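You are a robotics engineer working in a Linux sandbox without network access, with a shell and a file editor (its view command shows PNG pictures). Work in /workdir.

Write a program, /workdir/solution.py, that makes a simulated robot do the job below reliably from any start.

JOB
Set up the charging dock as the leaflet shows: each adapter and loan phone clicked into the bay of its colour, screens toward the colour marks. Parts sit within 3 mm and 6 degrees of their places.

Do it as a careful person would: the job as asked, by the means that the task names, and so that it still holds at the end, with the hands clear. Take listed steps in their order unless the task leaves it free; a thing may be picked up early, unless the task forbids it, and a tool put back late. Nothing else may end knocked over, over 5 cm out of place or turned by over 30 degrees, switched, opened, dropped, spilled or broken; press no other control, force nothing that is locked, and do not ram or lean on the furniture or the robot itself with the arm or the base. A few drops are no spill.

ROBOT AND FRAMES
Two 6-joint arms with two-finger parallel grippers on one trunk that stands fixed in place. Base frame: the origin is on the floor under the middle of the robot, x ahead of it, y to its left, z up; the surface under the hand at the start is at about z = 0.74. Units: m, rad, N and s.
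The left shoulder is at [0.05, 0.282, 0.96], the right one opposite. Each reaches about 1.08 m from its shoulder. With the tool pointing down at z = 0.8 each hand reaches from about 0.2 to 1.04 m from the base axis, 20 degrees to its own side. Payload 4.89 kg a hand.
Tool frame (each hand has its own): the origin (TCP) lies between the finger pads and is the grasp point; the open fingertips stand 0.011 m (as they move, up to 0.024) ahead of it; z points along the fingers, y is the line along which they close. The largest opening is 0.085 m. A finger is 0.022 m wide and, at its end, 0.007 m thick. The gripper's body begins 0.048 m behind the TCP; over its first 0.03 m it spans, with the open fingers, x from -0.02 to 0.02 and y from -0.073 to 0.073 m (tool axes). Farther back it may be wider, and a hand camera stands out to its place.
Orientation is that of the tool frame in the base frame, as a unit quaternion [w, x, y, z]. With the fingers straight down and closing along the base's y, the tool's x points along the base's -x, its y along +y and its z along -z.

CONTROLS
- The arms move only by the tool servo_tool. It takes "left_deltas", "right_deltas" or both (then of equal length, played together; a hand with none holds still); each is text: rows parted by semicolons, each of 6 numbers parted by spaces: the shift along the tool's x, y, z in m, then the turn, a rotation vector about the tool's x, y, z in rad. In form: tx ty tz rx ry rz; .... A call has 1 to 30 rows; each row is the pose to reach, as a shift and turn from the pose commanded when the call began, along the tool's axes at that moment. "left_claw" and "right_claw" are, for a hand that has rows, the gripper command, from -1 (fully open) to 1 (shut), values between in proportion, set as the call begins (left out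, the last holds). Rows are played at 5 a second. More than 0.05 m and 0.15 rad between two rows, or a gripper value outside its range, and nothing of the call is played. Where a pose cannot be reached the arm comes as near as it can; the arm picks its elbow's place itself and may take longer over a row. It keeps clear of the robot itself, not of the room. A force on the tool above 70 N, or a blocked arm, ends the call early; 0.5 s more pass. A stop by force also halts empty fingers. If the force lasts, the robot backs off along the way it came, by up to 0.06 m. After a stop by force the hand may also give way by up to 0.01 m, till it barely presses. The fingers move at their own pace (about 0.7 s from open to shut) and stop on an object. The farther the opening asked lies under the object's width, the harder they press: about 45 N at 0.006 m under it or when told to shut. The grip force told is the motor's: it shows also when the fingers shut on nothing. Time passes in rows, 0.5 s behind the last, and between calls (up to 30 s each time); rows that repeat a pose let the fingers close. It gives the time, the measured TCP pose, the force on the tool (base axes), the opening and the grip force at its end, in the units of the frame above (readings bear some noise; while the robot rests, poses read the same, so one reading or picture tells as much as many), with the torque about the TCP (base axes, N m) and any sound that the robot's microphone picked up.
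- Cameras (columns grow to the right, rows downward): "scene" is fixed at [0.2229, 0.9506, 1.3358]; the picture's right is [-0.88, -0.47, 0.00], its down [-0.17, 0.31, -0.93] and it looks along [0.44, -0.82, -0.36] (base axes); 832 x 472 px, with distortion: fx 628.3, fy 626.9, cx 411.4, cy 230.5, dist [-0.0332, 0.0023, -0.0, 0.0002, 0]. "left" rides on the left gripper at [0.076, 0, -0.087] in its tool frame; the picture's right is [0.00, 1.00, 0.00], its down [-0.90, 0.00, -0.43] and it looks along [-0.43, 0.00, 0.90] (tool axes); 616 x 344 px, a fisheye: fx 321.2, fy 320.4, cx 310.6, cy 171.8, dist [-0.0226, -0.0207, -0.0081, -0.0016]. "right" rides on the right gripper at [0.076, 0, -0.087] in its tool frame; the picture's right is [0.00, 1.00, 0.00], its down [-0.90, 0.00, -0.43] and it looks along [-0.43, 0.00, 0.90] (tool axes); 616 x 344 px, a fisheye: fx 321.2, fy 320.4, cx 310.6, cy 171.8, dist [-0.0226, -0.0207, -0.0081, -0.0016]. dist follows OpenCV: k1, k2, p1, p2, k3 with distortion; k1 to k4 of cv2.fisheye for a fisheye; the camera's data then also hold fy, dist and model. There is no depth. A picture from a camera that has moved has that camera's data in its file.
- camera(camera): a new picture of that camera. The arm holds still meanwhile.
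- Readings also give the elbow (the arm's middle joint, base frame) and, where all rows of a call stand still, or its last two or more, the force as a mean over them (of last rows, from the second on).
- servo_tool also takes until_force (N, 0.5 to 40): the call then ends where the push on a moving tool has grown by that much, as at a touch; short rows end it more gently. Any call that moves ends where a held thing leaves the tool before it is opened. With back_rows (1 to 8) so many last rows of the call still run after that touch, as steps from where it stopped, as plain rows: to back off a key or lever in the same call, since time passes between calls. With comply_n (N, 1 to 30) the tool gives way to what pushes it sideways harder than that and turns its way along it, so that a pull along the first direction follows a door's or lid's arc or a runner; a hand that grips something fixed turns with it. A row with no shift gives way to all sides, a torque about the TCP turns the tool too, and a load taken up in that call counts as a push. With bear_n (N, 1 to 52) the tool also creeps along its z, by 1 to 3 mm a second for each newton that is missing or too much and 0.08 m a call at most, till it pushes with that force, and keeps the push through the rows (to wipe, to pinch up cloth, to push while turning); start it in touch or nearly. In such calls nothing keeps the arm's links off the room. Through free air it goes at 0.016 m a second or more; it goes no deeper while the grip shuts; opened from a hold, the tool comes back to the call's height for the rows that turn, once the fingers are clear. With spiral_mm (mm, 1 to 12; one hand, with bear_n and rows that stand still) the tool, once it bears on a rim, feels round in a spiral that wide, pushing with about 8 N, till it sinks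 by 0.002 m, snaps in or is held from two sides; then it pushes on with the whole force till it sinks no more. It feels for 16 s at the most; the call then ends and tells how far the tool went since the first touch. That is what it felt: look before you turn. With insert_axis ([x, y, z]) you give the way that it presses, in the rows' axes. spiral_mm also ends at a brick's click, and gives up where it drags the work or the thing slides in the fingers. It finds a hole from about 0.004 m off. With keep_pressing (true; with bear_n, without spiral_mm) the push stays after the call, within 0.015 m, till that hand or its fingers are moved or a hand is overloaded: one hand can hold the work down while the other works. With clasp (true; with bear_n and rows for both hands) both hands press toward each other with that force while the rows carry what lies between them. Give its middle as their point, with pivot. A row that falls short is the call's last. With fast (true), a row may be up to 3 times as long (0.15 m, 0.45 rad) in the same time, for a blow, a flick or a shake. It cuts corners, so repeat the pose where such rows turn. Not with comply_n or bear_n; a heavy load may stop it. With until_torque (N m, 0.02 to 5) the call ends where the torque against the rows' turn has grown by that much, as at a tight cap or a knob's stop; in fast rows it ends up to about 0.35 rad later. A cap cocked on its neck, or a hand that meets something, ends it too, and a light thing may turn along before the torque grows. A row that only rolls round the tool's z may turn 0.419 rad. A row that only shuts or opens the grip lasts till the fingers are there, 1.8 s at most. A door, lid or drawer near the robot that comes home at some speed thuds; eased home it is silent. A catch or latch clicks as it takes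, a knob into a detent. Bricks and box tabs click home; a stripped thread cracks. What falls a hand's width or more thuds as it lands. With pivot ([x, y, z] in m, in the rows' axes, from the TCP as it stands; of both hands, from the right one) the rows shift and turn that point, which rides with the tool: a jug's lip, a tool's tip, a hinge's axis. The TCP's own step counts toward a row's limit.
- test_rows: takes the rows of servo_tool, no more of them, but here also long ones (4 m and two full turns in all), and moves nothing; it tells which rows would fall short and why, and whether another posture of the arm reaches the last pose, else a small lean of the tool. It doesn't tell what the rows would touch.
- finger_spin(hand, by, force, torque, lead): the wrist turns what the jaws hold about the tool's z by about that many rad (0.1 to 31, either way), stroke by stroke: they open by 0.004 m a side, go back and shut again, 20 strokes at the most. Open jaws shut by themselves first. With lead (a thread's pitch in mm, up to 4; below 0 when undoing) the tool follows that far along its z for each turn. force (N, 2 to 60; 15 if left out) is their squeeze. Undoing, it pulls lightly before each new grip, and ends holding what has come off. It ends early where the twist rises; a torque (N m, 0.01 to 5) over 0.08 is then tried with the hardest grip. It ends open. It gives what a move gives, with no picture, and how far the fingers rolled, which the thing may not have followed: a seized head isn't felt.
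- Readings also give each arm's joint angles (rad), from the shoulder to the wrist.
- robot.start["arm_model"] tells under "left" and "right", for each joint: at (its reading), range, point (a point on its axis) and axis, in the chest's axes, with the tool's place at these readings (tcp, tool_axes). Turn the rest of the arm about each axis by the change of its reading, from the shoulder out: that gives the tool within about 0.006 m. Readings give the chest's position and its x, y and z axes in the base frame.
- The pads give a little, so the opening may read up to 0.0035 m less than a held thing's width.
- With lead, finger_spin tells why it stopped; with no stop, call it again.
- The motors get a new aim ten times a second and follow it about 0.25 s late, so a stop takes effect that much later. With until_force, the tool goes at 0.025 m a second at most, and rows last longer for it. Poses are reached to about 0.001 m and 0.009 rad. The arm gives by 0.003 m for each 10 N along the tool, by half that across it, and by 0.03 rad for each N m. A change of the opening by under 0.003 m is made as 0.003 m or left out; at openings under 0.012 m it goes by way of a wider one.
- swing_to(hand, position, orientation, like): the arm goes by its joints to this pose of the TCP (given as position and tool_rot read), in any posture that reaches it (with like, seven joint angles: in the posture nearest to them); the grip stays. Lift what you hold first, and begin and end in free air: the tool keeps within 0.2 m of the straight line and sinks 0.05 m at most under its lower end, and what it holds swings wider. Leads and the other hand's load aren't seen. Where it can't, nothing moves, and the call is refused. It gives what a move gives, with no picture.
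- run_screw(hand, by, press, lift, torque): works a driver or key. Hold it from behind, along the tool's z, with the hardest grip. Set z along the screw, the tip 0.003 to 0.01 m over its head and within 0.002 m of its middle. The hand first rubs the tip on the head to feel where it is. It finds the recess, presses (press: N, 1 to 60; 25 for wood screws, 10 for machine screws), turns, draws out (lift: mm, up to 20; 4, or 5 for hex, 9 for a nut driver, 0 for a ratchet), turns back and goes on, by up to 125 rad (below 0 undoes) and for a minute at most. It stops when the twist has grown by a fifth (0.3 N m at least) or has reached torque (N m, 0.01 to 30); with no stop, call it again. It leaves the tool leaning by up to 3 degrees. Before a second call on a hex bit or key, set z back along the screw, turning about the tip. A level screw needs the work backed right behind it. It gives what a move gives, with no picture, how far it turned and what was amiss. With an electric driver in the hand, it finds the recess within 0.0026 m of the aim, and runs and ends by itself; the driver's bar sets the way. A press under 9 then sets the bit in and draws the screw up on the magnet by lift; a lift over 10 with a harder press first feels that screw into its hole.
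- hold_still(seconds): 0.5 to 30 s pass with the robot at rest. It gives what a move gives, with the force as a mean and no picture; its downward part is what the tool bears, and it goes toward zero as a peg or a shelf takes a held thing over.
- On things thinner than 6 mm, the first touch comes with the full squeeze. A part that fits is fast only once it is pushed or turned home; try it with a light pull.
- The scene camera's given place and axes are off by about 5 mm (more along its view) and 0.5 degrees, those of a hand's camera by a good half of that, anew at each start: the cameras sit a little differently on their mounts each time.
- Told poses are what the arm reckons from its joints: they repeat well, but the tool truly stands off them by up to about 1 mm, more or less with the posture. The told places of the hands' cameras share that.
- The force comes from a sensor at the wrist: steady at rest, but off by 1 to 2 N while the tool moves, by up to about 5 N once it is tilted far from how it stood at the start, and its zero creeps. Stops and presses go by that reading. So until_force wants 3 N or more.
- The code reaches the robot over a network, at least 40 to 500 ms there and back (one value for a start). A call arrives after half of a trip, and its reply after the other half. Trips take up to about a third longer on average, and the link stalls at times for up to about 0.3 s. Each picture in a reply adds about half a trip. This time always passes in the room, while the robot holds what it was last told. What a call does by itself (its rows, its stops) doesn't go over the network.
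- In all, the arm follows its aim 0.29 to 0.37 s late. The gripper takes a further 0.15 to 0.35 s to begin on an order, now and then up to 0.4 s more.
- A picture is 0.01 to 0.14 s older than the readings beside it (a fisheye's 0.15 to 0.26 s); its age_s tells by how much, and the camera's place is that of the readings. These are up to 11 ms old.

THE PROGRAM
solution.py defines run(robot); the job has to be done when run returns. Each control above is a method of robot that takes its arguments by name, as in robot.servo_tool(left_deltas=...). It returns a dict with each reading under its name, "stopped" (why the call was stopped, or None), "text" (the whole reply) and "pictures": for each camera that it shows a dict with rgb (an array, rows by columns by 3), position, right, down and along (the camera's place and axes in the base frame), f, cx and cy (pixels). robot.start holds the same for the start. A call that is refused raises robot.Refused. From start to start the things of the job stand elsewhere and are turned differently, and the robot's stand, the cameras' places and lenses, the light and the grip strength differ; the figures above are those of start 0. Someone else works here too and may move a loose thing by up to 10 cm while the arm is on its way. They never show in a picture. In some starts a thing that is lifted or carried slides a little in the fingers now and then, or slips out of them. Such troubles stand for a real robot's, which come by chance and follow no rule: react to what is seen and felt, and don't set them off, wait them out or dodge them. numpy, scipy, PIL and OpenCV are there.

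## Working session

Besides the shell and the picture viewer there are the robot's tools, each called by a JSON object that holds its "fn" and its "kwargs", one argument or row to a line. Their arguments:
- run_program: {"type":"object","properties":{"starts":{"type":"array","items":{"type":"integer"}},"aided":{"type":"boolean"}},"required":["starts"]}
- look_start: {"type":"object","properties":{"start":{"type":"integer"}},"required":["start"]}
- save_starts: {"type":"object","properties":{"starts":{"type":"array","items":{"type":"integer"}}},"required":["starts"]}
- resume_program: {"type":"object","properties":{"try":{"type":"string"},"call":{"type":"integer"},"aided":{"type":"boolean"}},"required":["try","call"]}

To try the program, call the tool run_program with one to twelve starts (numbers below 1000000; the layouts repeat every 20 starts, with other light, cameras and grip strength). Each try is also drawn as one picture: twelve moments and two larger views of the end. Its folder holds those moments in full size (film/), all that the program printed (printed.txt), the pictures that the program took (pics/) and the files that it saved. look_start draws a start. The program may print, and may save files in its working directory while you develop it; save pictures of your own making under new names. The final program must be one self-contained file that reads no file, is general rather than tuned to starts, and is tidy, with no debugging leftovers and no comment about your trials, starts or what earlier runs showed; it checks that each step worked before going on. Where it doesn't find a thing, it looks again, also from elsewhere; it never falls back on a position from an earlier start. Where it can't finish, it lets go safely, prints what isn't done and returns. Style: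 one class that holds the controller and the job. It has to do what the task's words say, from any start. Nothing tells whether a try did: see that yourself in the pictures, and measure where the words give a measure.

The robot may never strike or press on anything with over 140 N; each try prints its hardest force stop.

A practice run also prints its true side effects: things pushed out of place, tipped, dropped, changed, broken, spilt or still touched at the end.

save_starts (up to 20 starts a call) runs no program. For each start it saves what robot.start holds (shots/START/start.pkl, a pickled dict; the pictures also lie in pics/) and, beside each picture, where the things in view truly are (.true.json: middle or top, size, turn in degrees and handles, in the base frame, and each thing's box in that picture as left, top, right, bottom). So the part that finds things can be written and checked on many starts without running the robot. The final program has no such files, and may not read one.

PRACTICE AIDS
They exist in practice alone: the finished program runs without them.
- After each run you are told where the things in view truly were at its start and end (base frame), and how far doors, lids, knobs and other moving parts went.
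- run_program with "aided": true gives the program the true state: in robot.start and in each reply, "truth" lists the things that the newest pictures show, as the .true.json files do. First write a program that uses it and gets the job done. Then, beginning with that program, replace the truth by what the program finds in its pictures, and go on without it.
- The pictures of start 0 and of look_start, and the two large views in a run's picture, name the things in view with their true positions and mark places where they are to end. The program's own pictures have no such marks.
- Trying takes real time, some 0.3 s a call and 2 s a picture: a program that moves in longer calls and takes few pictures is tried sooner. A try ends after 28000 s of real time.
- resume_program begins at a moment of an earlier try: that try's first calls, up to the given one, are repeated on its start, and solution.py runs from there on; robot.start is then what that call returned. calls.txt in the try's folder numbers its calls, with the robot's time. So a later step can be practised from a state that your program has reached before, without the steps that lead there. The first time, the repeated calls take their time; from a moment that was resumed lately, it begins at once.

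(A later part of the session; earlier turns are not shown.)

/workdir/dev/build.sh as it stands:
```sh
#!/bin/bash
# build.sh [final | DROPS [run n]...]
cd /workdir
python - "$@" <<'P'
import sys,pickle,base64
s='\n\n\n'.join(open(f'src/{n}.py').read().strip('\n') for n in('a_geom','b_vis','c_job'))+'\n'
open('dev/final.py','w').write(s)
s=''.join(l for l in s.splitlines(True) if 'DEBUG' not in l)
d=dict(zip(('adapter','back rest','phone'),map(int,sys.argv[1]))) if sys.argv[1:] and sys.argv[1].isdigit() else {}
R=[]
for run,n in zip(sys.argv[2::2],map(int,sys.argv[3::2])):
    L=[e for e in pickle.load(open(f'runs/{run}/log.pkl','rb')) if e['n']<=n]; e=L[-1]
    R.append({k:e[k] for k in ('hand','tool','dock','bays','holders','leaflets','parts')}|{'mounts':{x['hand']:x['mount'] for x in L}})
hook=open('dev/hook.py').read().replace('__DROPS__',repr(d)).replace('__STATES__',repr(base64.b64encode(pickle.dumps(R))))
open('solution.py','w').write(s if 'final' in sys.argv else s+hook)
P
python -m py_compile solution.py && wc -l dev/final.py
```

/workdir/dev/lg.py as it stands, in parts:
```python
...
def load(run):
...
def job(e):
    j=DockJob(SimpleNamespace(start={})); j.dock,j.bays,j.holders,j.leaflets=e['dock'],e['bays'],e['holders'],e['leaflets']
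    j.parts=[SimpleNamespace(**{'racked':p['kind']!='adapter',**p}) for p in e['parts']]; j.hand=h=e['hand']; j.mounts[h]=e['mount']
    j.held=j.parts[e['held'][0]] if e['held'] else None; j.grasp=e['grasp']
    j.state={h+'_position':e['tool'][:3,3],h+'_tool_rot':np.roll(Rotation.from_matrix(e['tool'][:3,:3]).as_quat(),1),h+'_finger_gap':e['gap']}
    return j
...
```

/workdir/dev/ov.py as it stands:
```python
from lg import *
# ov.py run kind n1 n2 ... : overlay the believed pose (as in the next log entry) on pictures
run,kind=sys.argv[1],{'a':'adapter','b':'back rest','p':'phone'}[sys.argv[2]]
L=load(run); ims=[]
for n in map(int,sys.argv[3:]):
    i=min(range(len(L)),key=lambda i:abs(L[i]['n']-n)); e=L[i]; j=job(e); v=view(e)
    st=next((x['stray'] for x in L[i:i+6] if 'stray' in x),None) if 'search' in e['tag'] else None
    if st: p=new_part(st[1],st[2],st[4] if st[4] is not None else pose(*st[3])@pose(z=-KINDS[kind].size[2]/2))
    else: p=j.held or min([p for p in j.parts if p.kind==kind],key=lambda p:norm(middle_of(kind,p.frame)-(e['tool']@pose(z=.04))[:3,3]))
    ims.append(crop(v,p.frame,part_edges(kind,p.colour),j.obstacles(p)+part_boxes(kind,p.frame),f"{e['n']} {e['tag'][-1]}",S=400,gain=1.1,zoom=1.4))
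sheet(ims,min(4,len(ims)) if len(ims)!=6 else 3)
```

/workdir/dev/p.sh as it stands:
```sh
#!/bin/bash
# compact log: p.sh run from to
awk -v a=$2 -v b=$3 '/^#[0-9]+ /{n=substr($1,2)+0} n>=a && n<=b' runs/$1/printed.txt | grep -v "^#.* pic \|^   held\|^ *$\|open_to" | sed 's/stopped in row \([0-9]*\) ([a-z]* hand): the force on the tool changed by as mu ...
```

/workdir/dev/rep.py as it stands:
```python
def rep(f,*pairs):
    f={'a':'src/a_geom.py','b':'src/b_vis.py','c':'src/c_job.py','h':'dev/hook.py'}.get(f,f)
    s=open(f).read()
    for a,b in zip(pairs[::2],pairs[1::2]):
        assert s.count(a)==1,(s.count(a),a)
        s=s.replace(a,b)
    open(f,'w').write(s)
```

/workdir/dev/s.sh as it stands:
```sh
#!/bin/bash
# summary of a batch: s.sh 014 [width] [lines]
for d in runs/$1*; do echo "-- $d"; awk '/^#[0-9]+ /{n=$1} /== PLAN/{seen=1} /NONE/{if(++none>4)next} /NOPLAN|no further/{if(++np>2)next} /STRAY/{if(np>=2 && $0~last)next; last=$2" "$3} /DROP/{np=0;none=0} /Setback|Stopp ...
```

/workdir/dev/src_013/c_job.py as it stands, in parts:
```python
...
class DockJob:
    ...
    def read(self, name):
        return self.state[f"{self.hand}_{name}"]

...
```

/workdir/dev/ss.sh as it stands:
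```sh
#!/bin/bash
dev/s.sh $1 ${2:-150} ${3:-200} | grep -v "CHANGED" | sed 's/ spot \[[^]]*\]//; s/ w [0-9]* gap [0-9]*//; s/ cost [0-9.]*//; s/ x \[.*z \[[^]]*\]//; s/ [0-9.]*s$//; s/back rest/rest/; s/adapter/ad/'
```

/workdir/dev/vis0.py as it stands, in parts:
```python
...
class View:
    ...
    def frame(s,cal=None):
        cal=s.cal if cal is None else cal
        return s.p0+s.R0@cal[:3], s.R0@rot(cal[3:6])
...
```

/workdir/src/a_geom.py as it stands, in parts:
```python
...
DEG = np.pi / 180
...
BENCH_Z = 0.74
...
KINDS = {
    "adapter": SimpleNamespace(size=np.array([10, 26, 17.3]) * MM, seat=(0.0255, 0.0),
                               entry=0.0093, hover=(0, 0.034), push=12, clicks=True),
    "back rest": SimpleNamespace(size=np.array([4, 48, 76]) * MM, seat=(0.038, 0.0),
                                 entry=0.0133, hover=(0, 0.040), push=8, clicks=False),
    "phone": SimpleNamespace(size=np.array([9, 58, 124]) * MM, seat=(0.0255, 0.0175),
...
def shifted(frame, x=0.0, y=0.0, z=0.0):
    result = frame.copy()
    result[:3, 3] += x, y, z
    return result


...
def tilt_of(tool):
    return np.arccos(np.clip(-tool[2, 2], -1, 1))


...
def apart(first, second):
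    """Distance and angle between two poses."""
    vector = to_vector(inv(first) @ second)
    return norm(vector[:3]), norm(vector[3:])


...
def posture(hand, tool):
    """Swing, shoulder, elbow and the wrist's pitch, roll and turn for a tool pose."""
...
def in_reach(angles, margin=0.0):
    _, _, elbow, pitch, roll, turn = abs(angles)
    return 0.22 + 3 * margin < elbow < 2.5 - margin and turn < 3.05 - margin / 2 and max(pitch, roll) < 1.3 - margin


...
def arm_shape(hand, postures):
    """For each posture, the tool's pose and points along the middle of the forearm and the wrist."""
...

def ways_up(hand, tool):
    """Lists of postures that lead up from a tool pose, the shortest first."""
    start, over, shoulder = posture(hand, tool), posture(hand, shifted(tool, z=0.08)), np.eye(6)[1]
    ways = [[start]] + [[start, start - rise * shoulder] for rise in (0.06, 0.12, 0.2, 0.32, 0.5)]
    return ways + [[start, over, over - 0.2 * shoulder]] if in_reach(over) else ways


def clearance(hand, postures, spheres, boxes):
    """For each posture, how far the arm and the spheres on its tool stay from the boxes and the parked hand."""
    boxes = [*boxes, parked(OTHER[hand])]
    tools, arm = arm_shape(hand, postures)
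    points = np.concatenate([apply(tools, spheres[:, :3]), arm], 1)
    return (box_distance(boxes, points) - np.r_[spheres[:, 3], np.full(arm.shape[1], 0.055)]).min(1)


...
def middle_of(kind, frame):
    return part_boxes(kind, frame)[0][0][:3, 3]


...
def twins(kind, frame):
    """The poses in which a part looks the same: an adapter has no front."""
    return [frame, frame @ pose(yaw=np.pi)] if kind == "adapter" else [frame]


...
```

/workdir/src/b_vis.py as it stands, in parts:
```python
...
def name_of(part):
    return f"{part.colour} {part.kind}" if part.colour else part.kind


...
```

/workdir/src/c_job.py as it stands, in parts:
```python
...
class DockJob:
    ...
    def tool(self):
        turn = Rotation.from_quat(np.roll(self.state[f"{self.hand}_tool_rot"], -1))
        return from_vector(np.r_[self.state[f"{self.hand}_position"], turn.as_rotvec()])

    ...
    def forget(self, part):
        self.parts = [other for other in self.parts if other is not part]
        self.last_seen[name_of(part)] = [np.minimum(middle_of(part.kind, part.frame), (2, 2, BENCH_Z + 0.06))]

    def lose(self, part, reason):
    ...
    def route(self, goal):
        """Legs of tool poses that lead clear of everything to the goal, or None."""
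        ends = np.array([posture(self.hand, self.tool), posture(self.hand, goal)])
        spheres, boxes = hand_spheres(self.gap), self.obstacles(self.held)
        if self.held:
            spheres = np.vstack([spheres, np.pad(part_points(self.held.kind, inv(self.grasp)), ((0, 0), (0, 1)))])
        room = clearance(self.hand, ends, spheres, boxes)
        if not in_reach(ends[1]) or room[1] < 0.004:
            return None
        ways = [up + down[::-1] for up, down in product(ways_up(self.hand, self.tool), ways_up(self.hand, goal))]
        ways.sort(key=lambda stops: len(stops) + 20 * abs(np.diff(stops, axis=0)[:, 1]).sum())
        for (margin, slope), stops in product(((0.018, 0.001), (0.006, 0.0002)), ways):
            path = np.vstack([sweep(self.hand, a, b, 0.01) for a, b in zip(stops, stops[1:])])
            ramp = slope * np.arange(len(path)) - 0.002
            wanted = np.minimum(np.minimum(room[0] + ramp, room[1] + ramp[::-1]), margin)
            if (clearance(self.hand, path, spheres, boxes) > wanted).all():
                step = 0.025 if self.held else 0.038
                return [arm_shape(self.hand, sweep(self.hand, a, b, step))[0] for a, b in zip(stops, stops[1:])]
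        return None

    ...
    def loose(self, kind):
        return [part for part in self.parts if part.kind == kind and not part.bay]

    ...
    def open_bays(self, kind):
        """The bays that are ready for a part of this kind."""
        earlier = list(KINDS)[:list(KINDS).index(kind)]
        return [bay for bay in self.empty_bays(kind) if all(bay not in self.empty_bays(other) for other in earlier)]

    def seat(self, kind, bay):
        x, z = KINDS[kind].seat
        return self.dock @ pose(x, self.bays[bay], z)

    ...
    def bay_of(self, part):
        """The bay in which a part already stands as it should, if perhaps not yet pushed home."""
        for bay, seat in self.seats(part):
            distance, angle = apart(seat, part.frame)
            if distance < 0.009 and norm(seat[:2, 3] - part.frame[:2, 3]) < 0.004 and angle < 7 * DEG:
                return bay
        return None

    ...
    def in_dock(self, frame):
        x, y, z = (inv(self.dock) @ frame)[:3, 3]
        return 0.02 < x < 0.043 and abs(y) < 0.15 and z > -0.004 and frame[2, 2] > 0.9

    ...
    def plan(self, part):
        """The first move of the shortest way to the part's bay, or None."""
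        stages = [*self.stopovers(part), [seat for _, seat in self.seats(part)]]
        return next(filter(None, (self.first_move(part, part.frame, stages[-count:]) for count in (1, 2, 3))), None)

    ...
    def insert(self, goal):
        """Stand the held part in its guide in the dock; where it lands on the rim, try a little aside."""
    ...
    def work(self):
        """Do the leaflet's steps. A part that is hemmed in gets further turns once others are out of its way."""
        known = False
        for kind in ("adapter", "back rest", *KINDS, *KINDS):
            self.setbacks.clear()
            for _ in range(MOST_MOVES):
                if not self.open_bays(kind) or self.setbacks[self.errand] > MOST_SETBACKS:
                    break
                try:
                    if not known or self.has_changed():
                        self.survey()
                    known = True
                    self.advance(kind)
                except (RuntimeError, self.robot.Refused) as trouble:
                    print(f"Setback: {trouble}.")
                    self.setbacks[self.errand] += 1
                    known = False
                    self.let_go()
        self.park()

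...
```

```bash
cd /workdir && python - <<'E'
import sys; sys.path.insert(0,'dev')
from rep import rep
s=open('src/a_geom.py').read()
i=s.index('def ways_up'); k=s.index('def clearance')
s=s[:i]+'''def ways_out(hand, tool, target):
    """Lists of postures that lead away from a tool pose; the higher and the farther back they go, the more they cost."""
    start, shoulder = posture(hand, tool), np.eye(6)[1]
    aside = tool[:2, 1] * np.sign(tool[:3, 1] @ (target - tool)[:3, 3])
    steps = [(0, 0, 0.08), (0, 0, 0.04), (0, 0, 0.115), (-0.035, 0, 0.01), (*(0.11 * aside), 0.01)]
    ways = [[start, posture(hand, shifted(tool, *step))] for step in steps]
    ways = [stops for stops in [*ways, [*ways[0], ways[0][1] - 0.2 * shoulder]] if in_reach(stops[1])]
    for stops in [[start], *ways, *[[start, start - rise * shoulder] for rise in (0.06, 0.12, 0.2, 0.32, 0.5)]]:
        x, _, z = (arm_shape(hand, stops[-1][None])[0][0] - tool)[:3, 3]
        yield stops, 0.03 * len(stops) + z + max(0, -x)


'''+s[k:]
open('src/a_geom.py','w').write(s)
rep('c','''        ways = [up + down[::-1] for up, down in product(ways_up(self.hand, self.tool), ways_up(self.hand, goal))]
        ways.sort(key=lambda stops: len(stops) + 20 * abs(np.diff(stops, axis=0)[:, 1]).sum())
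        for (margin, slope), stops in product(((0.018, 0.001), (0.006, 0.0002)), ways):
''','''        ways = [(leave + arrive[::-1], cost + more) for (leave, cost), (arrive, more)
                in product(ways_out(self.hand, self.tool, goal), ways_out(self.hand, goal, self.tool))]
        ways.sort(key=lambda way: way[1])
        for (margin, slope), (stops, _) in product(((0.018, 0.001), (0.006, 0.0002)), ways):
''')
E
dev/build.sh 222; OMP_NUM_THREADS=1 python dev/t35.py 020 022
```

```text
1525 dev/final.py
none []
adapter 85 risk/carry mm 1.4 len 189 h [ 57.   93.  166.4 213. ] t 0.44 6.3
   43 022_start111 122 174 -126 [-126, 377, 38] [-100, 1, 38] 3
   19 022_start103 77 93 -161 [-161, 153, 39] [25, 43, 42] 2
   11 020_start7 116 117 -134 [-120, -33, 39] [25, -131, 42] 2
   10 022_start103 337 213 -138 [-137, 26, 36] [-77, -1, 40] 2
   5 020_start7 71 58 -164 [-164, -166, 39] [26, -44, 41] 1
back rest 149 risk/carry mm 1.0 len 235 h [104.  131.  145.6 195. ] t 0.20 3.2
   80 022_start113 558 183 -188 [-148, -392, 37] [-100, 0, 40] 2
   10 022_start103 491 185 -106 [37, 129, 56] [-96, -243, 36] 2
   4 022_start106 747 47 -146 [-146, -126, 31] [-100, 0, 33] 1
   4 020_start15 343 104 -112 [-112, -224, 80] [-70, -35, 57] 2
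   4 022_start0 784 187 -97 [-97, 49, 37] [-72, -105, 58] 2
phone 76 risk/carry mm 3.9 len 300 h [128.  191.  251.5 270. ] t 0.58 3.0
   43 020_start17 1072 139 -166 [-129, 328, 104] [4, -43, 103] 2
   43 022_start2 762 137 -163 [-140, 281, 105] [4, -43, 104] 2
   22 022_start111 643 197 -118 [-7, 68, 73] [-111, -8, 90] 3
   15 022_start2 853 199 -108 [-30, 258, 71] [-108, 0, 90] 2
   12 022_start103 1023 184 -107 [-22, 75, 59] [-107, -5, 90] 2
```

```bash
cd /workdir && python - <<'E'
import sys; sys.path.insert(0,'dev')
from rep import rep
rep('c','''        self.last_seen[name_of(part)] = [np.minimum(middle_of(part.kind, part.frame), (2, 2, BENCH_Z + 0.06))]
''','''        x, y, z = middle_of(part.kind, part.frame)
        self.last_seen[name_of(part)] = [np.array([x, y, min(z, BENCH_Z + 0.06)])]
''')
s=open('src/c_job.py').read()
s=s.replace('except (RuntimeError, self.robot.Refused) as','except (RuntimeError, ValueError, self.robot.Refused) as')
open('src/c_job.py','w').write(s)
E
dev/build.sh 222; for s in 0 2 103 110 113; do dev/ss.sh 022_start$s/ | grep -v " DROP \| PLAN .*VIA\|STRAY.* q 0.[789]"; done; dev/p.sh 022_start106 452 490 | cut -c1-150 | grep -v "see_dock\|'uf': 6"
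```

```text
1526 dev/final.py
-- runs/022_start0/calls.txt
-- runs/022_start0/film
-- runs/022_start0/film.png
-- runs/022_start0/log.pkl
-- runs/022_start0/pics
-- runs/022_start0/printed.txt
-- runs/022_start0/solution.py
-- runs/022_start2/calls.txt
-- runs/022_start2/film
-- runs/022_start2/film.png
-- runs/022_start2/log.pkl
-- runs/022_start2/pics
-- runs/022_start2/printed.txt
-- runs/022_start2/solution.py
-- runs/022_start103/calls.txt
-- runs/022_start103/film
-- runs/022_start103/film.png
-- runs/022_start103/log.pkl
-- runs/022_start103/pics
-- runs/022_start103/printed.txt
-- runs/022_start103/solution.py
-- runs/022_start110/calls.txt
-- runs/022_start110/film
-- runs/022_start110/film.png
-- runs/022_start110/log.pkl
-- runs/022_start110/pics
-- runs/022_start110/printed.txt
-- runs/022_start110/solution.py
-- runs/022_start113/calls.txt
-- runs/022_start113/film
-- runs/022_start113/film.png
-- runs/022_start113/log.pkl
-- runs/022_start113/pics
-- runs/022_start113/printed.txt
-- runs/022_start113/solution.py
#453 travel r  [0.8824, -0.1961, 0.8649] [-4.0, -0.2, -2.2] 0.0599   
   see_part back rest [ 0.6 -0.3 -0.   0.   0.   0.5] q 0.79 TRUE [-0.1  0.8  0.7] 1/1
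#455 pick r  [0.8833, -0.1969, 0.8555] [-3.6, -0.4, -1.8] 0.0599   
#456 pick r {'uf': 5} [0.8828, -0.1964, 0.8194] [-3.6, -0.2, -1.8] 0.0599   
   see_part back rest [-0.6  0.6  0.   0.   0.   1.6] q 0.86 TRUE [0.5 0.2 0.6] 1/1
#458 pick r  [0.8821, -0.1973, 0.8205] [-3.6, 0.3, -2.0] 0.0599   
#459 pick r {'right_claw': 1.0} [0.8821, -0.1972, 0.8208] [-3.7, 0.4, -2.0] 0.0479   
#460 pick r {'uf': 15} [0.8821, -0.197, 0.8656] [-3.8, -0.1, -2.9] 0.0479   TRUE [0.5 0.9 0.8] 1/1
   see_held back rest [ 0.1  0.4 -0.   0.  -0.  -0. ] [0.66 0.66]
#462 travel r  [0.8777, -0.1976, 0.9035] [-3.1, 0.0, -3.6] 0.0479   TRUE [0.9 0.1 0.9] 1/1
#463 travel r  [0.742, 0.1204, 0.9819] [-2.8, -0.8, -3.2] 0.0479   TRUE [1.  0.2 0.6] 0/0
#464 travel r  [0.7623, 0.1349, 0.844] [-3.7, 0.1, -2.5] 0.0479   TRUE [ 0.7 -0.4  0.5] 0/0
   pad_shade 0.29
   see_held back rest [ 0.8 -0.1 -0.   0.  -0.7 -0.2] [0.73 0.75]
#466 travel r  [0.8655, 0.1389, 0.9105] [-4.0, 0.0, -3.4] 0.0479   TRUE [0.4 0.7 1.1] 1/0
#467 travel r  [0.8703, 0.1427, 0.8638] [-3.4, 0.0, -2.3] 0.0479   TRUE [-0.3 -0.1  0.8] 1/0
   see_held back rest [ 0.2  0.1  0.  -0.   0.  -0.1] [0.72 0.72]
   see_held back rest [ 0.2  0.   0.  -0.   0.  -0.1] [0.77 0.76]
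#472 insert r {'uf': 8} [0.8715, 0.1436, 0.8368] [-3.5, -0.5, -0.8] 0.0479 STOP7TRUE [-0.2 -0.3  0.7] 0/1
#473 insert r  [0.8712, 0.1431, 0.8487] [-3.5, -0.7, -3.3] 0.0479   TRUE [-0.5  0.2  0.9] 1/0
   see_held back rest [ 0.  -0.   0.   0.   0.  -0.1] [0.78 0.78]
   see_held back rest [-0.3 -0.3 -0.  -0.   0.  -0.1] [0.74 0.77]
#478 insert r {'uf': 8} [0.8721, 0.1439, 0.8368] [-3.5, -0.7, -1.1] 0.0479 STOP6TRUE [-0.2 -0.2  0.8] 1/0
#479 insert r  [0.873, 0.1428, 0.8489] [-3.1, -0.7, -3.4] 0.0479   TRUE [-0.1 -0.1  0.7] 1/0
   see_held back rest [ 0.   0.4 -0.   0.   0.  -0.1] [0.79 0.81]
   see_held back rest [ 0.2  0.1  0.  -0.   0.  -0.1] [0.78 0.8 ]
#484 insert r {'uf': 8} [0.87, 0.1432, 0.8379] [-3.2, 0.0, -1.0] 0.0479 STOP7TRUE [-0.5  0.2  0.6] 0/0
#485 insert r  [0.8705, 0.1426, 0.8493] [-3.5, -0.4, -3.0] 0.0479   TRUE [ 0.1 -0.3  1.2] 0/0
   see_held back rest [ 0.2 -0.2  0.  -0.   0.  -0.1] [0.74 0.76]
   see_held back rest [-0.   0.1  0.   0.   0.  -0.1] [0.79 0.8 ]
#490 insert r {'uf': 8} [0.8725, 0.1433, 0.8368] [-3.0, 0.0, -1.4] 0.0479 STOP7TRUE [-0.9 -0.1  0.7] 1/0awk: fatal: cannot open file `runs/022_start0/calls.txt/printed.txt' for reading: Not a directory
awk: fatal: cannot open file `runs/022_start0/film/printed.txt' for reading: No such file or directory
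awk: fatal: cannot open file `runs/022_start0/film.png/printed.txt' for reading: Not a directory
awk: fatal: cannot open file `runs/022_start0/log.pkl/printed.txt' for reading: Not a directory
awk: fatal: cannot open file `runs/022_start0/pics/printed.txt' for reading: No such file or directory
awk: fatal: cannot open file `runs/022_start0/printed.txt/printed.txt' for reading: Not a directory
awk: fatal: cannot open file `runs/022_start0/solution.py/printed.txt' for reading: Not a directory
awk: fatal: cannot open file `runs/022_start2/calls.txt/printed.txt' for reading: Not a directory
awk: fatal: cannot open file `runs/022_start2/film/printed.txt' for reading: No such file or directory
awk: fatal: cannot open file `runs/022_start2/film.png/printed.txt' for reading: Not a directory
awk: fatal: cannot open file `runs/022_start2/log.pkl/printed.txt' for reading: Not a directory
awk: fatal: cannot open file `runs/022_start2/pics/printed.txt' for reading: No such file or directory
awk: fatal: cannot open file `runs/022_start2/printed.txt/printed.txt' for reading: Not a directory
awk: fatal: cannot open file `runs/022_start2/solution.py/printed.txt' for reading: Not a directory
awk: fatal: cannot open file `runs/022_start103/calls.txt/printed.txt' for reading: Not a directory
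awk: fatal: cannot open file `runs/022_start103/film/printed.txt' for reading: No such file or directory
awk: fatal: cannot open file `runs/022_start103/film.png/printed.txt' for reading: Not a directory
awk: fatal: cannot open file `runs/022_start103/log.pkl/printed.txt' for reading: Not a directory
awk: fatal: cannot open file `runs/022_start103/pics/printed.txt' for reading: No such file or directory
awk: fatal: cannot open file `runs/022_start103/printed.txt/printed.txt' for reading: Not a directory
awk: fatal: cannot open file `runs/022_start103/solution.py/printed.txt' for reading: Not a directory
awk: fatal: cannot open file `runs/022_start110/calls.txt/printed.txt' for reading: Not a directory
awk: fatal: cannot open file `runs/022_start110/film/printed.txt' for reading: No such file or directory
awk: fatal: cannot open file `runs/022_start110/film.png/printed.txt' for reading: Not a directory
awk: fatal: cannot open file `runs/022_start110/log.pkl/printed.txt' for reading: Not a directory
awk: fatal: cannot open file `runs/022_start110/pics/printed.txt' for reading: No such file or directory
awk: fatal: cannot open file `runs/022_start110/printed.txt/printed.txt' for reading: Not a directory
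awk: fatal: cannot open file `runs/022_start110/solution.py/printed.txt' for reading: Not a directory
awk: fatal: cannot open file `runs/022_start113/calls.txt/printed.txt' for reading: Not a directory
awk: fatal: cannot open file `runs/022_start113/film/printed.txt' for reading: No such file or directory
awk: fatal: cannot open file `runs/022_start113/film.png/printed.txt' for reading: Not a directory
awk: fatal: cannot open file `runs/022_start113/log.pkl/printed.txt' for reading: Not a directory
awk: fatal: cannot open file `runs/022_start113/pics/printed.txt' for reading: No such file or directory
awk: fatal: cannot open file `runs/022_start113/printed.txt/printed.txt' for reading: Not a directory
awk: fatal: cannot open file `runs/022_start113/solution.py/printed.txt' for reading: Not a directory
```

```bash
cd /workdir && dev/p.sh 022_start106 466 660 | grep "see_dock\|'uf': 8\|PLAN\|Setback" | cut -c1-130 | awk '/see_dock/{d=$0; next} {print $0, d; d=""}' | sed 's/  */ /g'; OMP_NUM_THREADS=1 python dev/ov.py 022_start106 b 468 471 477 483
```

```text
#472 insert r {'uf': 8} [0.8715, 0.1436, 0.8368] [-3.5, -0.5, -0.8] 0.0479 STOP7TRUE [-0.2 -0.3 0.7] 0/1 see_dock [ 1.4 0.6 0.1 0. -0. 0.1] 1.00
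#478 insert r {'uf': 8} [0.8721, 0.1439, 0.8368] [-3.5, -0.7, -1.1] 0.0479 STOP6TRUE [-0.2 -0.2 0.8] 1/0 see_dock [ 1.3 0.3 -0.2 0. -0. 0.1] 1.00
#484 insert r {'uf': 8} [0.87, 0.1432, 0.8379] [-3.2, 0.0, -1.0] 0.0479 STOP7TRUE [-0.5 0.2 0.6] 0/0 see_dock [ 1.2 0.4 0.1 0. -0. 0.1] 1.00
#490 insert r {'uf': 8} [0.8725, 0.1433, 0.8368] [-3.0, 0.0, -1.4] 0.0479 STOP7TRUE [-0.9 -0.1 0.7] 1/0 see_dock [ 1.3 0.4 0. 0. -0. 0.1] 1.00
#496 insert r {'uf': 8} [0.869, 0.1437, 0.8381] [-3.1, -0.3, -1.2] 0.0479 STOP7TRUE [-0.3 -0.2 0.4] 1/0 see_dock [ 1.3 0.3 -0.1 -0. -0. 0.1] 1.00
#502 insert r {'uf': 8} [0.8743, 0.1432, 0.8378] [-3.7, 0.1, -0.8] 0.0479 STOP7TRUE [-0.8 0.2 0.7] 0/0 see_dock [ 1.3 0.5 -0. -0. -0. 0.1] 1.00
#508 insert r {'uf': 8} [0.8714, 0.1453, 0.8375] [-3.0, -0.6, -1.1] 0.0479 STOP6TRUE [ 0.2 -0.1 1. ] 1/1 see_dock [ 1.3 0.4 -0.3 -0. -0. 0.1] 1.00
#514 insert r {'uf': 8} [0.8711, 0.1416, 0.8378] [-3.2, -0.4, -1.5] 0.0479 STOP7TRUE [-0.7 0.2 0.7] 0/0 see_dock [ 1.4 0.3 0. -0. -0. 0.1] 1.00
Setback: the back rest did not find its way in. 
== PLAN back rest right w 48 gap 60 bite 11.0 cost 1.34 tilts 31 30 0.0s 
#562 insert r {'uf': 8} [0.8718, 0.1437, 0.8365] [-3.1, -0.4, -1.5] 0.0479 STOP7TRUE [-0.1 0.1 0.8] 1/0 see_dock [ 1.4 0.3 0. -0. -0. 0.1] 1.00
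#568 insert r {'uf': 8} [0.8723, 0.1434, 0.8367] [-3.5, -0.7, -1.4] 0.0479 STOP7TRUE [-0.4 0.1 0.6] 1/0 see_dock [ 1.3 0.4 -0.1 -0. -0. 0.1] 1.00
#574 insert r {'uf': 8} [0.8705, 0.1432, 0.8376] [-3.3, -0.1, -1.0] 0.0479 STOP6TRUE [-0.5 0.1 0.7] 1/0 see_dock [ 1.4 0.5 0.1 -0. -0. 0.1] 1.00
#580 insert r {'uf': 8} [0.8741, 0.1423, 0.8377] [-2.7, -1.8, -0.4] 0.0479 STOP6TRUE [-0.2 0.3 0.6] 1/0 see_dock [ 1.5 0.3 -0. 0. -0. 0.1] 1.00
#586 insert r {'uf': 8} [0.869, 0.1439, 0.8378] [-2.5, 0.2, -0.6] 0.0479 STOP7TRUE [-0. 0.6 0.5] 1/0 see_dock [ 1.3 0.3 -0. -0. -0. 0.1] 1.00
#592 insert r {'uf': 8} [0.875, 0.1433, 0.8377] [-2.7, -0.1, -1.5] 0.0479 STOP7TRUE [ 0.1 -0.1 0.6] 1/0 see_dock [ 1.1 0.3 -0.2 -0. -0. 0.1] 1.00
#598 insert r {'uf': 8} [0.8726, 0.1452, 0.8376] [-2.5, -1.4, -1.1] 0.0479 STOP7TRUE [-0.6 -0.1 0.7] 1/0 see_dock [ 1.3 0.5 0. 0. -0. 0.1] 1.00
#604 insert r {'uf': 8} [0.8731, 0.141, 0.8378] [-2.7, -0.6, -0.9] 0.0479 STOP7TRUE [0. 0.2 0.5] 1/0 see_dock [ 1.3 0.4 0.1 0. -0. 0.1] 1.00
Setback: the back rest did not find its way in. 
== PLAN back rest right w 48 gap 60 bite 11.0 cost 1.35 tilts 31 30 0.0s 
#651 insert r {'uf': 8} [0.8724, 0.1437, 0.8223] [-3.5, -0.5, -0.5] 0.0479 STOP17TRUE [ 0.1 -0. 0.7] 0/1 see_dock [ 1.2 0.6 0. 0. -0. 0.1] 1.00
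== PLAN back rest right w 48 gap 60 bite 2.0 cost 9.87 tilts 31 60 VIA [ -69. -22. -12. -107. 34. 107.] 2.5s 
```

View /workdir/dev/a.png

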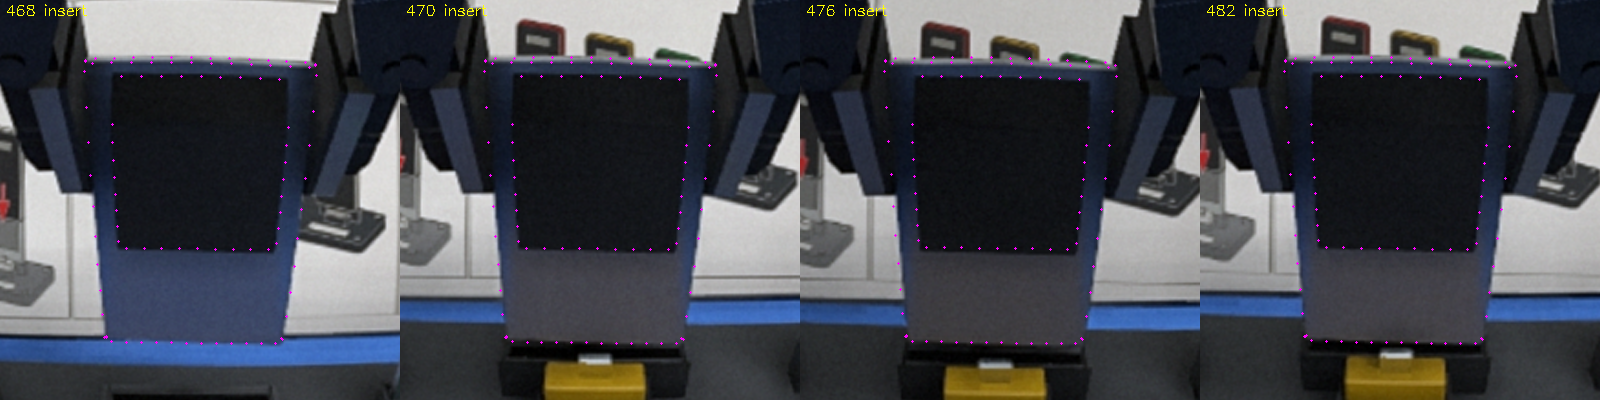

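```bash
cd /workdir && python - <<'E'
import sys; sys.path.insert(0,'dev')
from rep import rep
rep('a','''NUDGES = ((0, 0), (1.2, 0), (-1.2, 0), (2.4, 0), (-2.4, 0), (3.6, 0), (0.6, 2), (0.6, -2))''',
'''NUDGES = ((0, 0), (0.9, 0), (-0.9, 0), (1.7, 0), (0.4, 0), (-1.7, 0), (2.5, 0),
          (1.2, 0.8), (0, -0.8), (-2.5, 0), (3.4, 0), (0.6, 1.8), (0.6, -1.8))''')
E
dev/build.sh 222; for s in 0 2 103 110 113; do dev/ss.sh 022_start$s | grep -v " DROP \| PLAN .*VIA\|STRAY.* q 0.[789]"; done; dev/p.sh 022_start106 651 690 | cut -c1-150 | grep -v "see_dock\|'uf': 6\|travel"
```

```text
1527 dev/final.py
-- runs/022_start0
#236 REAL SLIP
#400 STRAY rest 6 q 0.65 ([0.742, -0.116, 0.745], -108.0, 90) TRUE [-0.2 -0.4 0.7] 90/90
#405 the rest is not where it was.
#442 NOPLAN rest
#458 the rest had to be laid down anew.
#652 REAL SLIP
#717 REAL SLIP
#892 PLAN green phone right bite 5.3 tilts 45 45
-- runs/022_start2
#74 REAL SLIP
#167 STRAY green ad 3 q 0.52 ([0.747, 0.012, 0.766], -130.0, 42) TRUE [1.4 -1.7 -3.5] 4
#167 NOPLAN red ad
#183 the red ad had to be laid down anew.
#215 the green ad is not free to be gripped.
#242 STRAY green ad 3 q 0.67 ([0.741, 0.02, 0.759], -116.0, 90) TRUE [0.3 0.1 0] 90/90
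#283 STRAY yellow ad 3 q 0.65 ([0.817, 0.153, 0.753], -38.0, 90) NONE
#289 NOPLAN yellow ad
#305 the yellow ad had to be laid down anew.
#843 NOPLAN white phone
#861 the white phone had to be laid down anew.
#913 PLAN white phone left bite 5.3 tilts 45 45
#996 NOPLAN yellow phone
#1015 the yellow phone had to be laid down anew.
#1066 PLAN yellow phone left bite 5.3 tilts 45 45
#1069 the yellow phone is not where it was.
#1102 PLAN yellow phone left bite 5.3 tilts 45 45
#1112 REAL SLIP
#1145 PLAN yellow phone left bite 5.3 tilts 45 45
-- runs/022_start103
#183 REAL SLIP
#226 NOPLAN green ad
#237 REAL SLIP
#300 REAL SLIP
#494 the rest did not find its way in.
#548 the rest did not find its way in.
#688 REAL SLIP
#738 the rest is upside down.
#824 the rest is not where it was.
#871 REAL SLIP
#1013 NOPLAN green phone
#1029 the green phone had to be laid down anew.
#1071 REAL SLIP
-- runs/022_start110
#676 NOPLAN white phone
#692 the white phone had to be laid down anew.
#744 PLAN white phone right bite 5.3 tilts 45 45
-- runs/022_start113
#651 insert r {'uf': 8} [0.8724, 0.1437, 0.8223] [-3.5, -0.5, -0.5] 0.0479 STOP17TRUE [ 0.1 -0.   0.7] 0/1
#653 release r  [0.8724, 0.1439, 0.8671] [-3.9, -0.4, -3.2] 0.0568   
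   see_part back rest [ 1.3  0.3 -0.   0.  -0.   0.4] q 0.65 TRUE [ 1.   0.5 -0. ] 0/1
== PLAN back rest right w 48 gap 60 bite 2.0 cost 9.87 tilts 31 60 VIA [ -69.  -22.  -12. -107.   34.  107.] 2.5s
   see_part back rest [ 1.7 -0.3 -0.  -0.  -0.  -1.4] q 0.84 TRUE [-0.4 -0.2  0.7] 0/1
#663 pick r  [0.9166, -0.1974, 0.8531] [-3.0, 0.3, -2.3] 0.0596   
#664 pick r {'uf': 5} [0.9173, -0.1971, 0.8219] [-3.2, -0.8, -1.4] 0.0596   
   see_part back rest [-1.1  0.2 -0.   0.  -0.   1.3] q 0.67 TRUE [ 0.6 -0.4  0.7] 0/1
#666 pick r {'uf': 3} [0.9166, -0.1975, 0.8124] [-3.4, -0.4, -2.7] 0.0596   
#667 pick r  [0.916, -0.1983, 0.8189] [-3.2, -0.5, -2.6] 0.0596   
#668 pick r {'right_claw': 1.0} [0.9158, -0.1978, 0.819] [-3.3, -0.7, -2.0] 0.042   
   LOSE back rest was missed by the fingers q 0.67 TRUE [ 0.6 -0.4  0.7] 0/1
Setback: the back rest was missed by the fingers.
#670 release r  [0.9158, -0.1977, 0.8636] [-3.7, -0.4, -3.8] 0.0507   
   stock 2 1 missing []
== PLAN back rest right w 48 gap 60 bite 1.9 cost 10.99 tilts 46 45 VIA [ -69.   22.  -12.  107.   34. -107.] 2.6s
```

```bash
cd /workdir && cat dev/t14.py; ls -d runs/0{13,14,15,16,17,18,19,20,21,22}* | sed 's/runs\///' | tr '\n' ' '
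```

```text
from lg import *
# planner offline: the normal flow, then dropped parts
rng=np.random.default_rng(int(sys.argv[2]) if sys.argv[2:] else 0)
def show(j,p,r,t):
    if not r: print('  NOPLAN',name_of(p),vec(inv(j.dock)@p.frame).round(),'%.1fs'%t); return
    h,g=r; print('  ',name_of(p),h.hand,'w %.0f gap %.0f bite %.1f cost %.2f tilts %.0f %.0f'%(h.width/MM,h.gap/MM,h.bite,h.cost,tilt_of(p.frame@h.grasp)/DEG,tilt_of(g@h.grasp)/DEG),'' if j.bay_of(new_part(p.kind,p.colour,g)) else f'VIA {vec(inv(j.dock)@g).round()}','%.1fs'%t)
def do(j,p):
    for _ in range(5):
        t=time.time(); r=j.plan(p); show(j,p,r,time.time()-t)
        if not r: return False
        p.frame=r[1]
        if j.bay_of(p): p.bay=j.bay_of(p); return True
    return False
run=sys.argv[1]
L=load(run); first=[e for e in L if 'pick' in e['tag']][0]; j=job(first); print(vec(j.dock))
for kind in KINDS:
    ps=sorted(j.loose(kind),key=lambda p:p.frame[0,3])
    for i,p in enumerate(ps):
        if i==2:
            keep=p.frame
            for k in range(6):
                att=pose(yaw=rng.uniform(0,6.3))@pose(pitch=rng.choice([-1,1])*np.pi/2)
                while True:
                    x,y,_=apply(j.dock,[[rng.uniform(-.12,-.02),rng.uniform(-.25,.25),0]])[0]
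                    p.frame=set_on(kind,att,x,y,BENCH_Z)
                    if box_distance(j.obstacles(p),part_points(kind,p.frame)).min()>-.0005: break
                print('DROPPED',kind,(inv(j.dock)@p.frame)[:3,3]*1000,'x',p.frame[:3,0],'z',p.frame[:3,2]); do(j,p); p.bay=None
            p.frame=keep; print('--')
        do(j,p)
013_start1 013_start3 013_start4 013_start5 013_start6 013_start7 013_start8 013_start9 014_start0 014_start1 014_start2 014_start3 014_start6 015_start0 015_start2 016_start1 016_start10 016_start11 016_start13 016_start3 016_start6 017_start10 018_start10 019_start14 019_start15 019_start16 019_start17 019_start18 019_start4 020_start12 020_start14 020_start15 020_start17 020_start7 020_start8 021_start0 021_start19 021_start2 021_start5 021_start8 021_start9 022_start0 022_start101 022_start103 022_start106 022_start110 022_start111 022_start113 022_start2 
```

```bash
cd /workdir && cat > dev/t36.py <<'E'
from lg import *
import multiprocessing as mp
# normal flow offline on all layouts (holders optionally moved), for two bay orders
RUNS={}
for r in sorted(glob.glob('runs/01[6-9]*')+glob.glob('runs/02[0-2]*')):
    if r[5:8] not in('017','018'): RUNS[int(r.split('start')[1])%20]=r
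def far(self,part):
    bays=sorted(self.open_bays(part.kind),key=lambda bay:-abs(self.seat(part.kind,bay)[1,3]-part.frame[1,3]))
    return [(bay,f) for bay in bays if part.colour in (bay,None) for f in twins(part.kind,self.seat(part.kind,bay))]
def one(a):
    n,mode=a; L=pickle.load(open(RUNS[n]+'/log.pkl','rb')); j=job([e for e in L if 'pick' in e['tag']][0]); out=[]
    if mode: j.seats=lambda p:far(j,p)
    for p in j.loose('adapter'): p.frame,p.bay=j.seat(p.kind,p.colour),p.colour
    for kind in list(KINDS)[1:3-mode]:
        for p in sorted(j.loose(kind),key=lambda p:p.frame[0,3]):
            s=''
            for _ in range(4):
                r=j.plan(p)
                if not r: s+='NONE'; break
                h,g=r; s+=f"{h.hand[0]}{tilt_of(g@h.grasp)/DEG:.0f}"+(f'(b{h.bite:.0f})' if h.bite<9 else ''); p.frame=g
                if j.bay_of(p): p.bay=j.bay_of(p); s+=p.bay[0].upper(); break
                s+='>' if j.in_dock(g) else '_'
            out.append(s)
        out.append('|')
    return f"{n:2} {mode} {j.dock[:2,3]} "+' '.join(out)
if __name__=='__main__':
    for l in mp.Pool(2).map(one,list(product(sorted(RUNS),(0,1))),1): print(l)
E
OMP_NUM_THREADS=1 python dev/t36.py
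```

```text
 0 0 [ 0.84 -0.05] r10Y r20R r0G r0W | l20G l0R l40W l10Y |
 0 1 [ 0.84 -0.05] l10R r10Y r0G r0W |
 1 0 [0.79 0.1 ] r0W r10G r20Y l40R | l0G l0R l0W l0Y |
 1 1 [0.79 0.1 ] l0R l10Y r10G r20W |
 2 0 [0.74 0.05] r0G r0W r0Y r20R | l0G l0R l0W l0Y |
 2 1 [0.74 0.05] l0R r0Y r0G r0W |
 3 0 [ 0.69 -0.05] r0Y r0R r10G r20W | l0G l0R l10W l0Y |
 3 1 [ 0.69 -0.05] r0R r0Y r10G r20W |
 4 0 [ 0.74 -0.05] r0Y r0R r0G r0W | r0G l0R r10W l0Y |
 4 1 [ 0.74 -0.05] r0R r0Y r0G r0W |
 5 0 [0.69 0.1 ] r0W r0G r10Y l20R | l0G l0R l0W l0Y |
 5 1 [0.69 0.1 ] l0R r0Y r10G r20W |
 6 0 [0.84 0.1 ] r10W r20G r30Y r45(b2)_l30(b2)R | l0G l0R l10W l0Y |
 6 1 [0.84 0.1 ] l20R r30Y r20G r20W |
 7 0 [0.64 0.05] r0G r0W r0Y r10R | l0G l0R l0W l0Y |
 7 1 [0.64 0.05] r0R r0Y r0G r10W |
 8 0 [ 0.79 -0.05] r0Y r10R r10G r20W | r10G l0R l30W l0Y |
 8 1 [ 0.79 -0.05] r10R r0Y r10G r20W |
 9 0 [0.69 0.  ] r0G r0Y r10W r20R | l0G l0R l0W l0Y |
 9 1 [0.69 0.  ] r0R r0Y r10G r20W |
10 0 [ 0.79 -0.1 ] r0R r0Y r0G r0W | r10G l0R r30W l10Y |
10 1 [ 0.79 -0.1 ] r0R r0Y r0G r0W |
11 0 [ 0.84 -0.1 ] r10R r0Y r0G r0W | r0G l10R r20W l20Y |
11 1 [ 0.84 -0.1 ] r10R r0Y r0G r0W |
12 0 [ 0.79 -0.  ] r0Y r0G r20R r0W | l10G l0R l20W l0Y |
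12 1 [ 0.79 -0.  ] l10R r0Y r0G r0W |
13 0 [0.74 0.05] r0G r0W r0Y l20R | l0G l0R l0W l0Y |
13 1 [0.74 0.05] l0R l0Y r0G r0W |
14 0 [0.69 0.  ] r0G r0Y r0W r10R | l0G l0R l0W l0Y |
14 1 [0.69 0.  ] r0R r0Y r0G r10W |
15 0 [0.84 0.05] r10G r0W r20Y l40R | l10G l0R l20W l0Y |
15 1 [0.84 0.05] l0R l10Y r10G r0W |
16 0 [ 0.79 -0.  ] r0Y r0G r20R r0W | l10G l0R l20W l0Y |
16 1 [ 0.79 -0.  ] l10R r0Y r0G r0W |
17 0 [ 0.79 -0.05] r0Y r10R r0G r0W | l10G l0R l30W l0Y |
17 1 [ 0.79 -0.05] r10R r0Y r0G r0W |
18 0 [0.79 0.05] r0G r0W r10Y r30R | l0G l0R l10W l0Y |
18 1 [0.79 0.05] l10R r10Y r0G r0W |
19 0 [ 0.64 -0.  ] r0Y r0G r0R r10W | l0G l0R l0W l0Y |
19 1 [ 0.64 -0.  ] r0R r0Y r0G r10W |
```

```bash
cd /workdir && python - <<'E'
import sys; sys.path.insert(0,'dev')
from rep import rep
rep('c','''        """The bays that a part may go to, the farthest from the shoulders first, with its poses there."""
        bays = sorted(self.open_bays(part.kind), key=lambda bay: abs(self.seat(part.kind, bay)[1, 3]))
''','''        """The bays that a part may go to, with its poses there. A holder's front parts go to the farthest bays."""
        bays = sorted(self.open_bays(part.kind), reverse=part.racked,
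                      key=lambda bay: apart(self.seat(part.kind, bay), part.frame)[0])
''')
E
dev/build.sh 222; dev/p.sh 022_start103 425 560 | grep "PLAN\|'uf': 8\|Setback\|STRAY\|shade\|set_down" | cut -c1-150| sed 's/  */ /g'; grep -B3 "LOSE.*not where" runs/022_start{0,2,103}/printed.txt | grep LOSE | cut -c1-150
```

```text
1528 dev/final.py
 pad_shade 0.31
 pad_shade 1.00
#451 insert r {'uf': 8} [0.7053, 0.0817, 0.8033] [0.1, 0.6, -1.1] 0.0479 STOP6TRUE [-1.6 0.3 0.3] 8/1
#457 insert r {'uf': 8} [0.7084, 0.082, 0.8053] [-0.7, 0.8, -0.7] 0.0479 STOP9TRUE [-1.1 0.2 4.6] 3/0
#463 insert r {'uf': 8} [0.7044, 0.0819, 0.8069] [0.9, 1.1, 1.0] 0.0479 STOP8TRUE [-2.9 0.3 4.5] 3/1
#469 insert r {'uf': 8} [0.7093, 0.0821, 0.8092] [0.1, 1.4, 1.6] 0.0479 STOP8TRUE [-1.5 -0.1 3.3] 5/1
#475 insert r {'uf': 8} [0.7047, 0.0819, 0.8118] [0.7, 0.9, 1.4] 0.0479 STOP6TRUE [-2. -0.1 2.7] 5/1
#481 insert r {'uf': 8} [0.7112, 0.0812, 0.809] [0.9, 1.2, 2.1] 0.0479 STOP8TRUE [-1.3 0.6 3.5] 5/0
#487 insert r {'uf': 8} [0.7081, 0.0835, 0.8114] [0.1, 0.7, 2.3] 0.0479 STOP6TRUE [-2.6 0.4 3. ] 4/1
#493 insert r {'uf': 8} [0.7092, 0.08, 0.8077] [1.0, 0.7, 2.4] 0.0479 STOP8TRUE [-0.3 -0.2 4.3] 0/0
Setback: the back rest did not find its way in.
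#499 set_down r {'uf': 5} [0.5861, -0.295, 0.7656] [0.6, 0.6, 1.0] 0.0479 STOP13TRUE [ 2.8 1.5 -3.5] 93/90
== PLAN back rest right w 48 gap 60 bite 5.2 cost 7.22 tilts 45 45 VIA [ 38. 132. 0. 0. 0. 180.] 1.0s
 pad_shade 0.31
 pad_shade 1.00
#548 insert r {'uf': 8} [0.7098, 0.0818, 0.7918] [5.0, 1.2, 2.9] 0.0479 TRUE [-0.3 0.1 6.9] 1/0
Setback: the back rest did not find its way in.
#554 set_down r {'uf': 5} [0.586, -0.2935, 0.7856] [1.2, 1.0, 0.7] 0.0479 TRUE [-5.4 -0.7 16.9] 93/90
#555 set_down r {'uf': 3} [0.5858, -0.2926, 0.7755] [0.6, 0.4, 1.1] 0.0479 TRUE [-5.2 -0.7 17. ] 93/90
runs/022_start0/printed.txt:   LOSE back rest is not where it was q 0.12 TRUE [ 13.8 -62.4   0.7] 90/90
runs/022_start2/printed.txt:   LOSE yellow phone is not where it was q 0.12 TRUE [ 8.1 62.3 -0.5] 90/90
runs/022_start103/printed.txt:   LOSE back rest is not where it was q 0.30 TRUE [-0.1 17.5  0.9] 99/95
```

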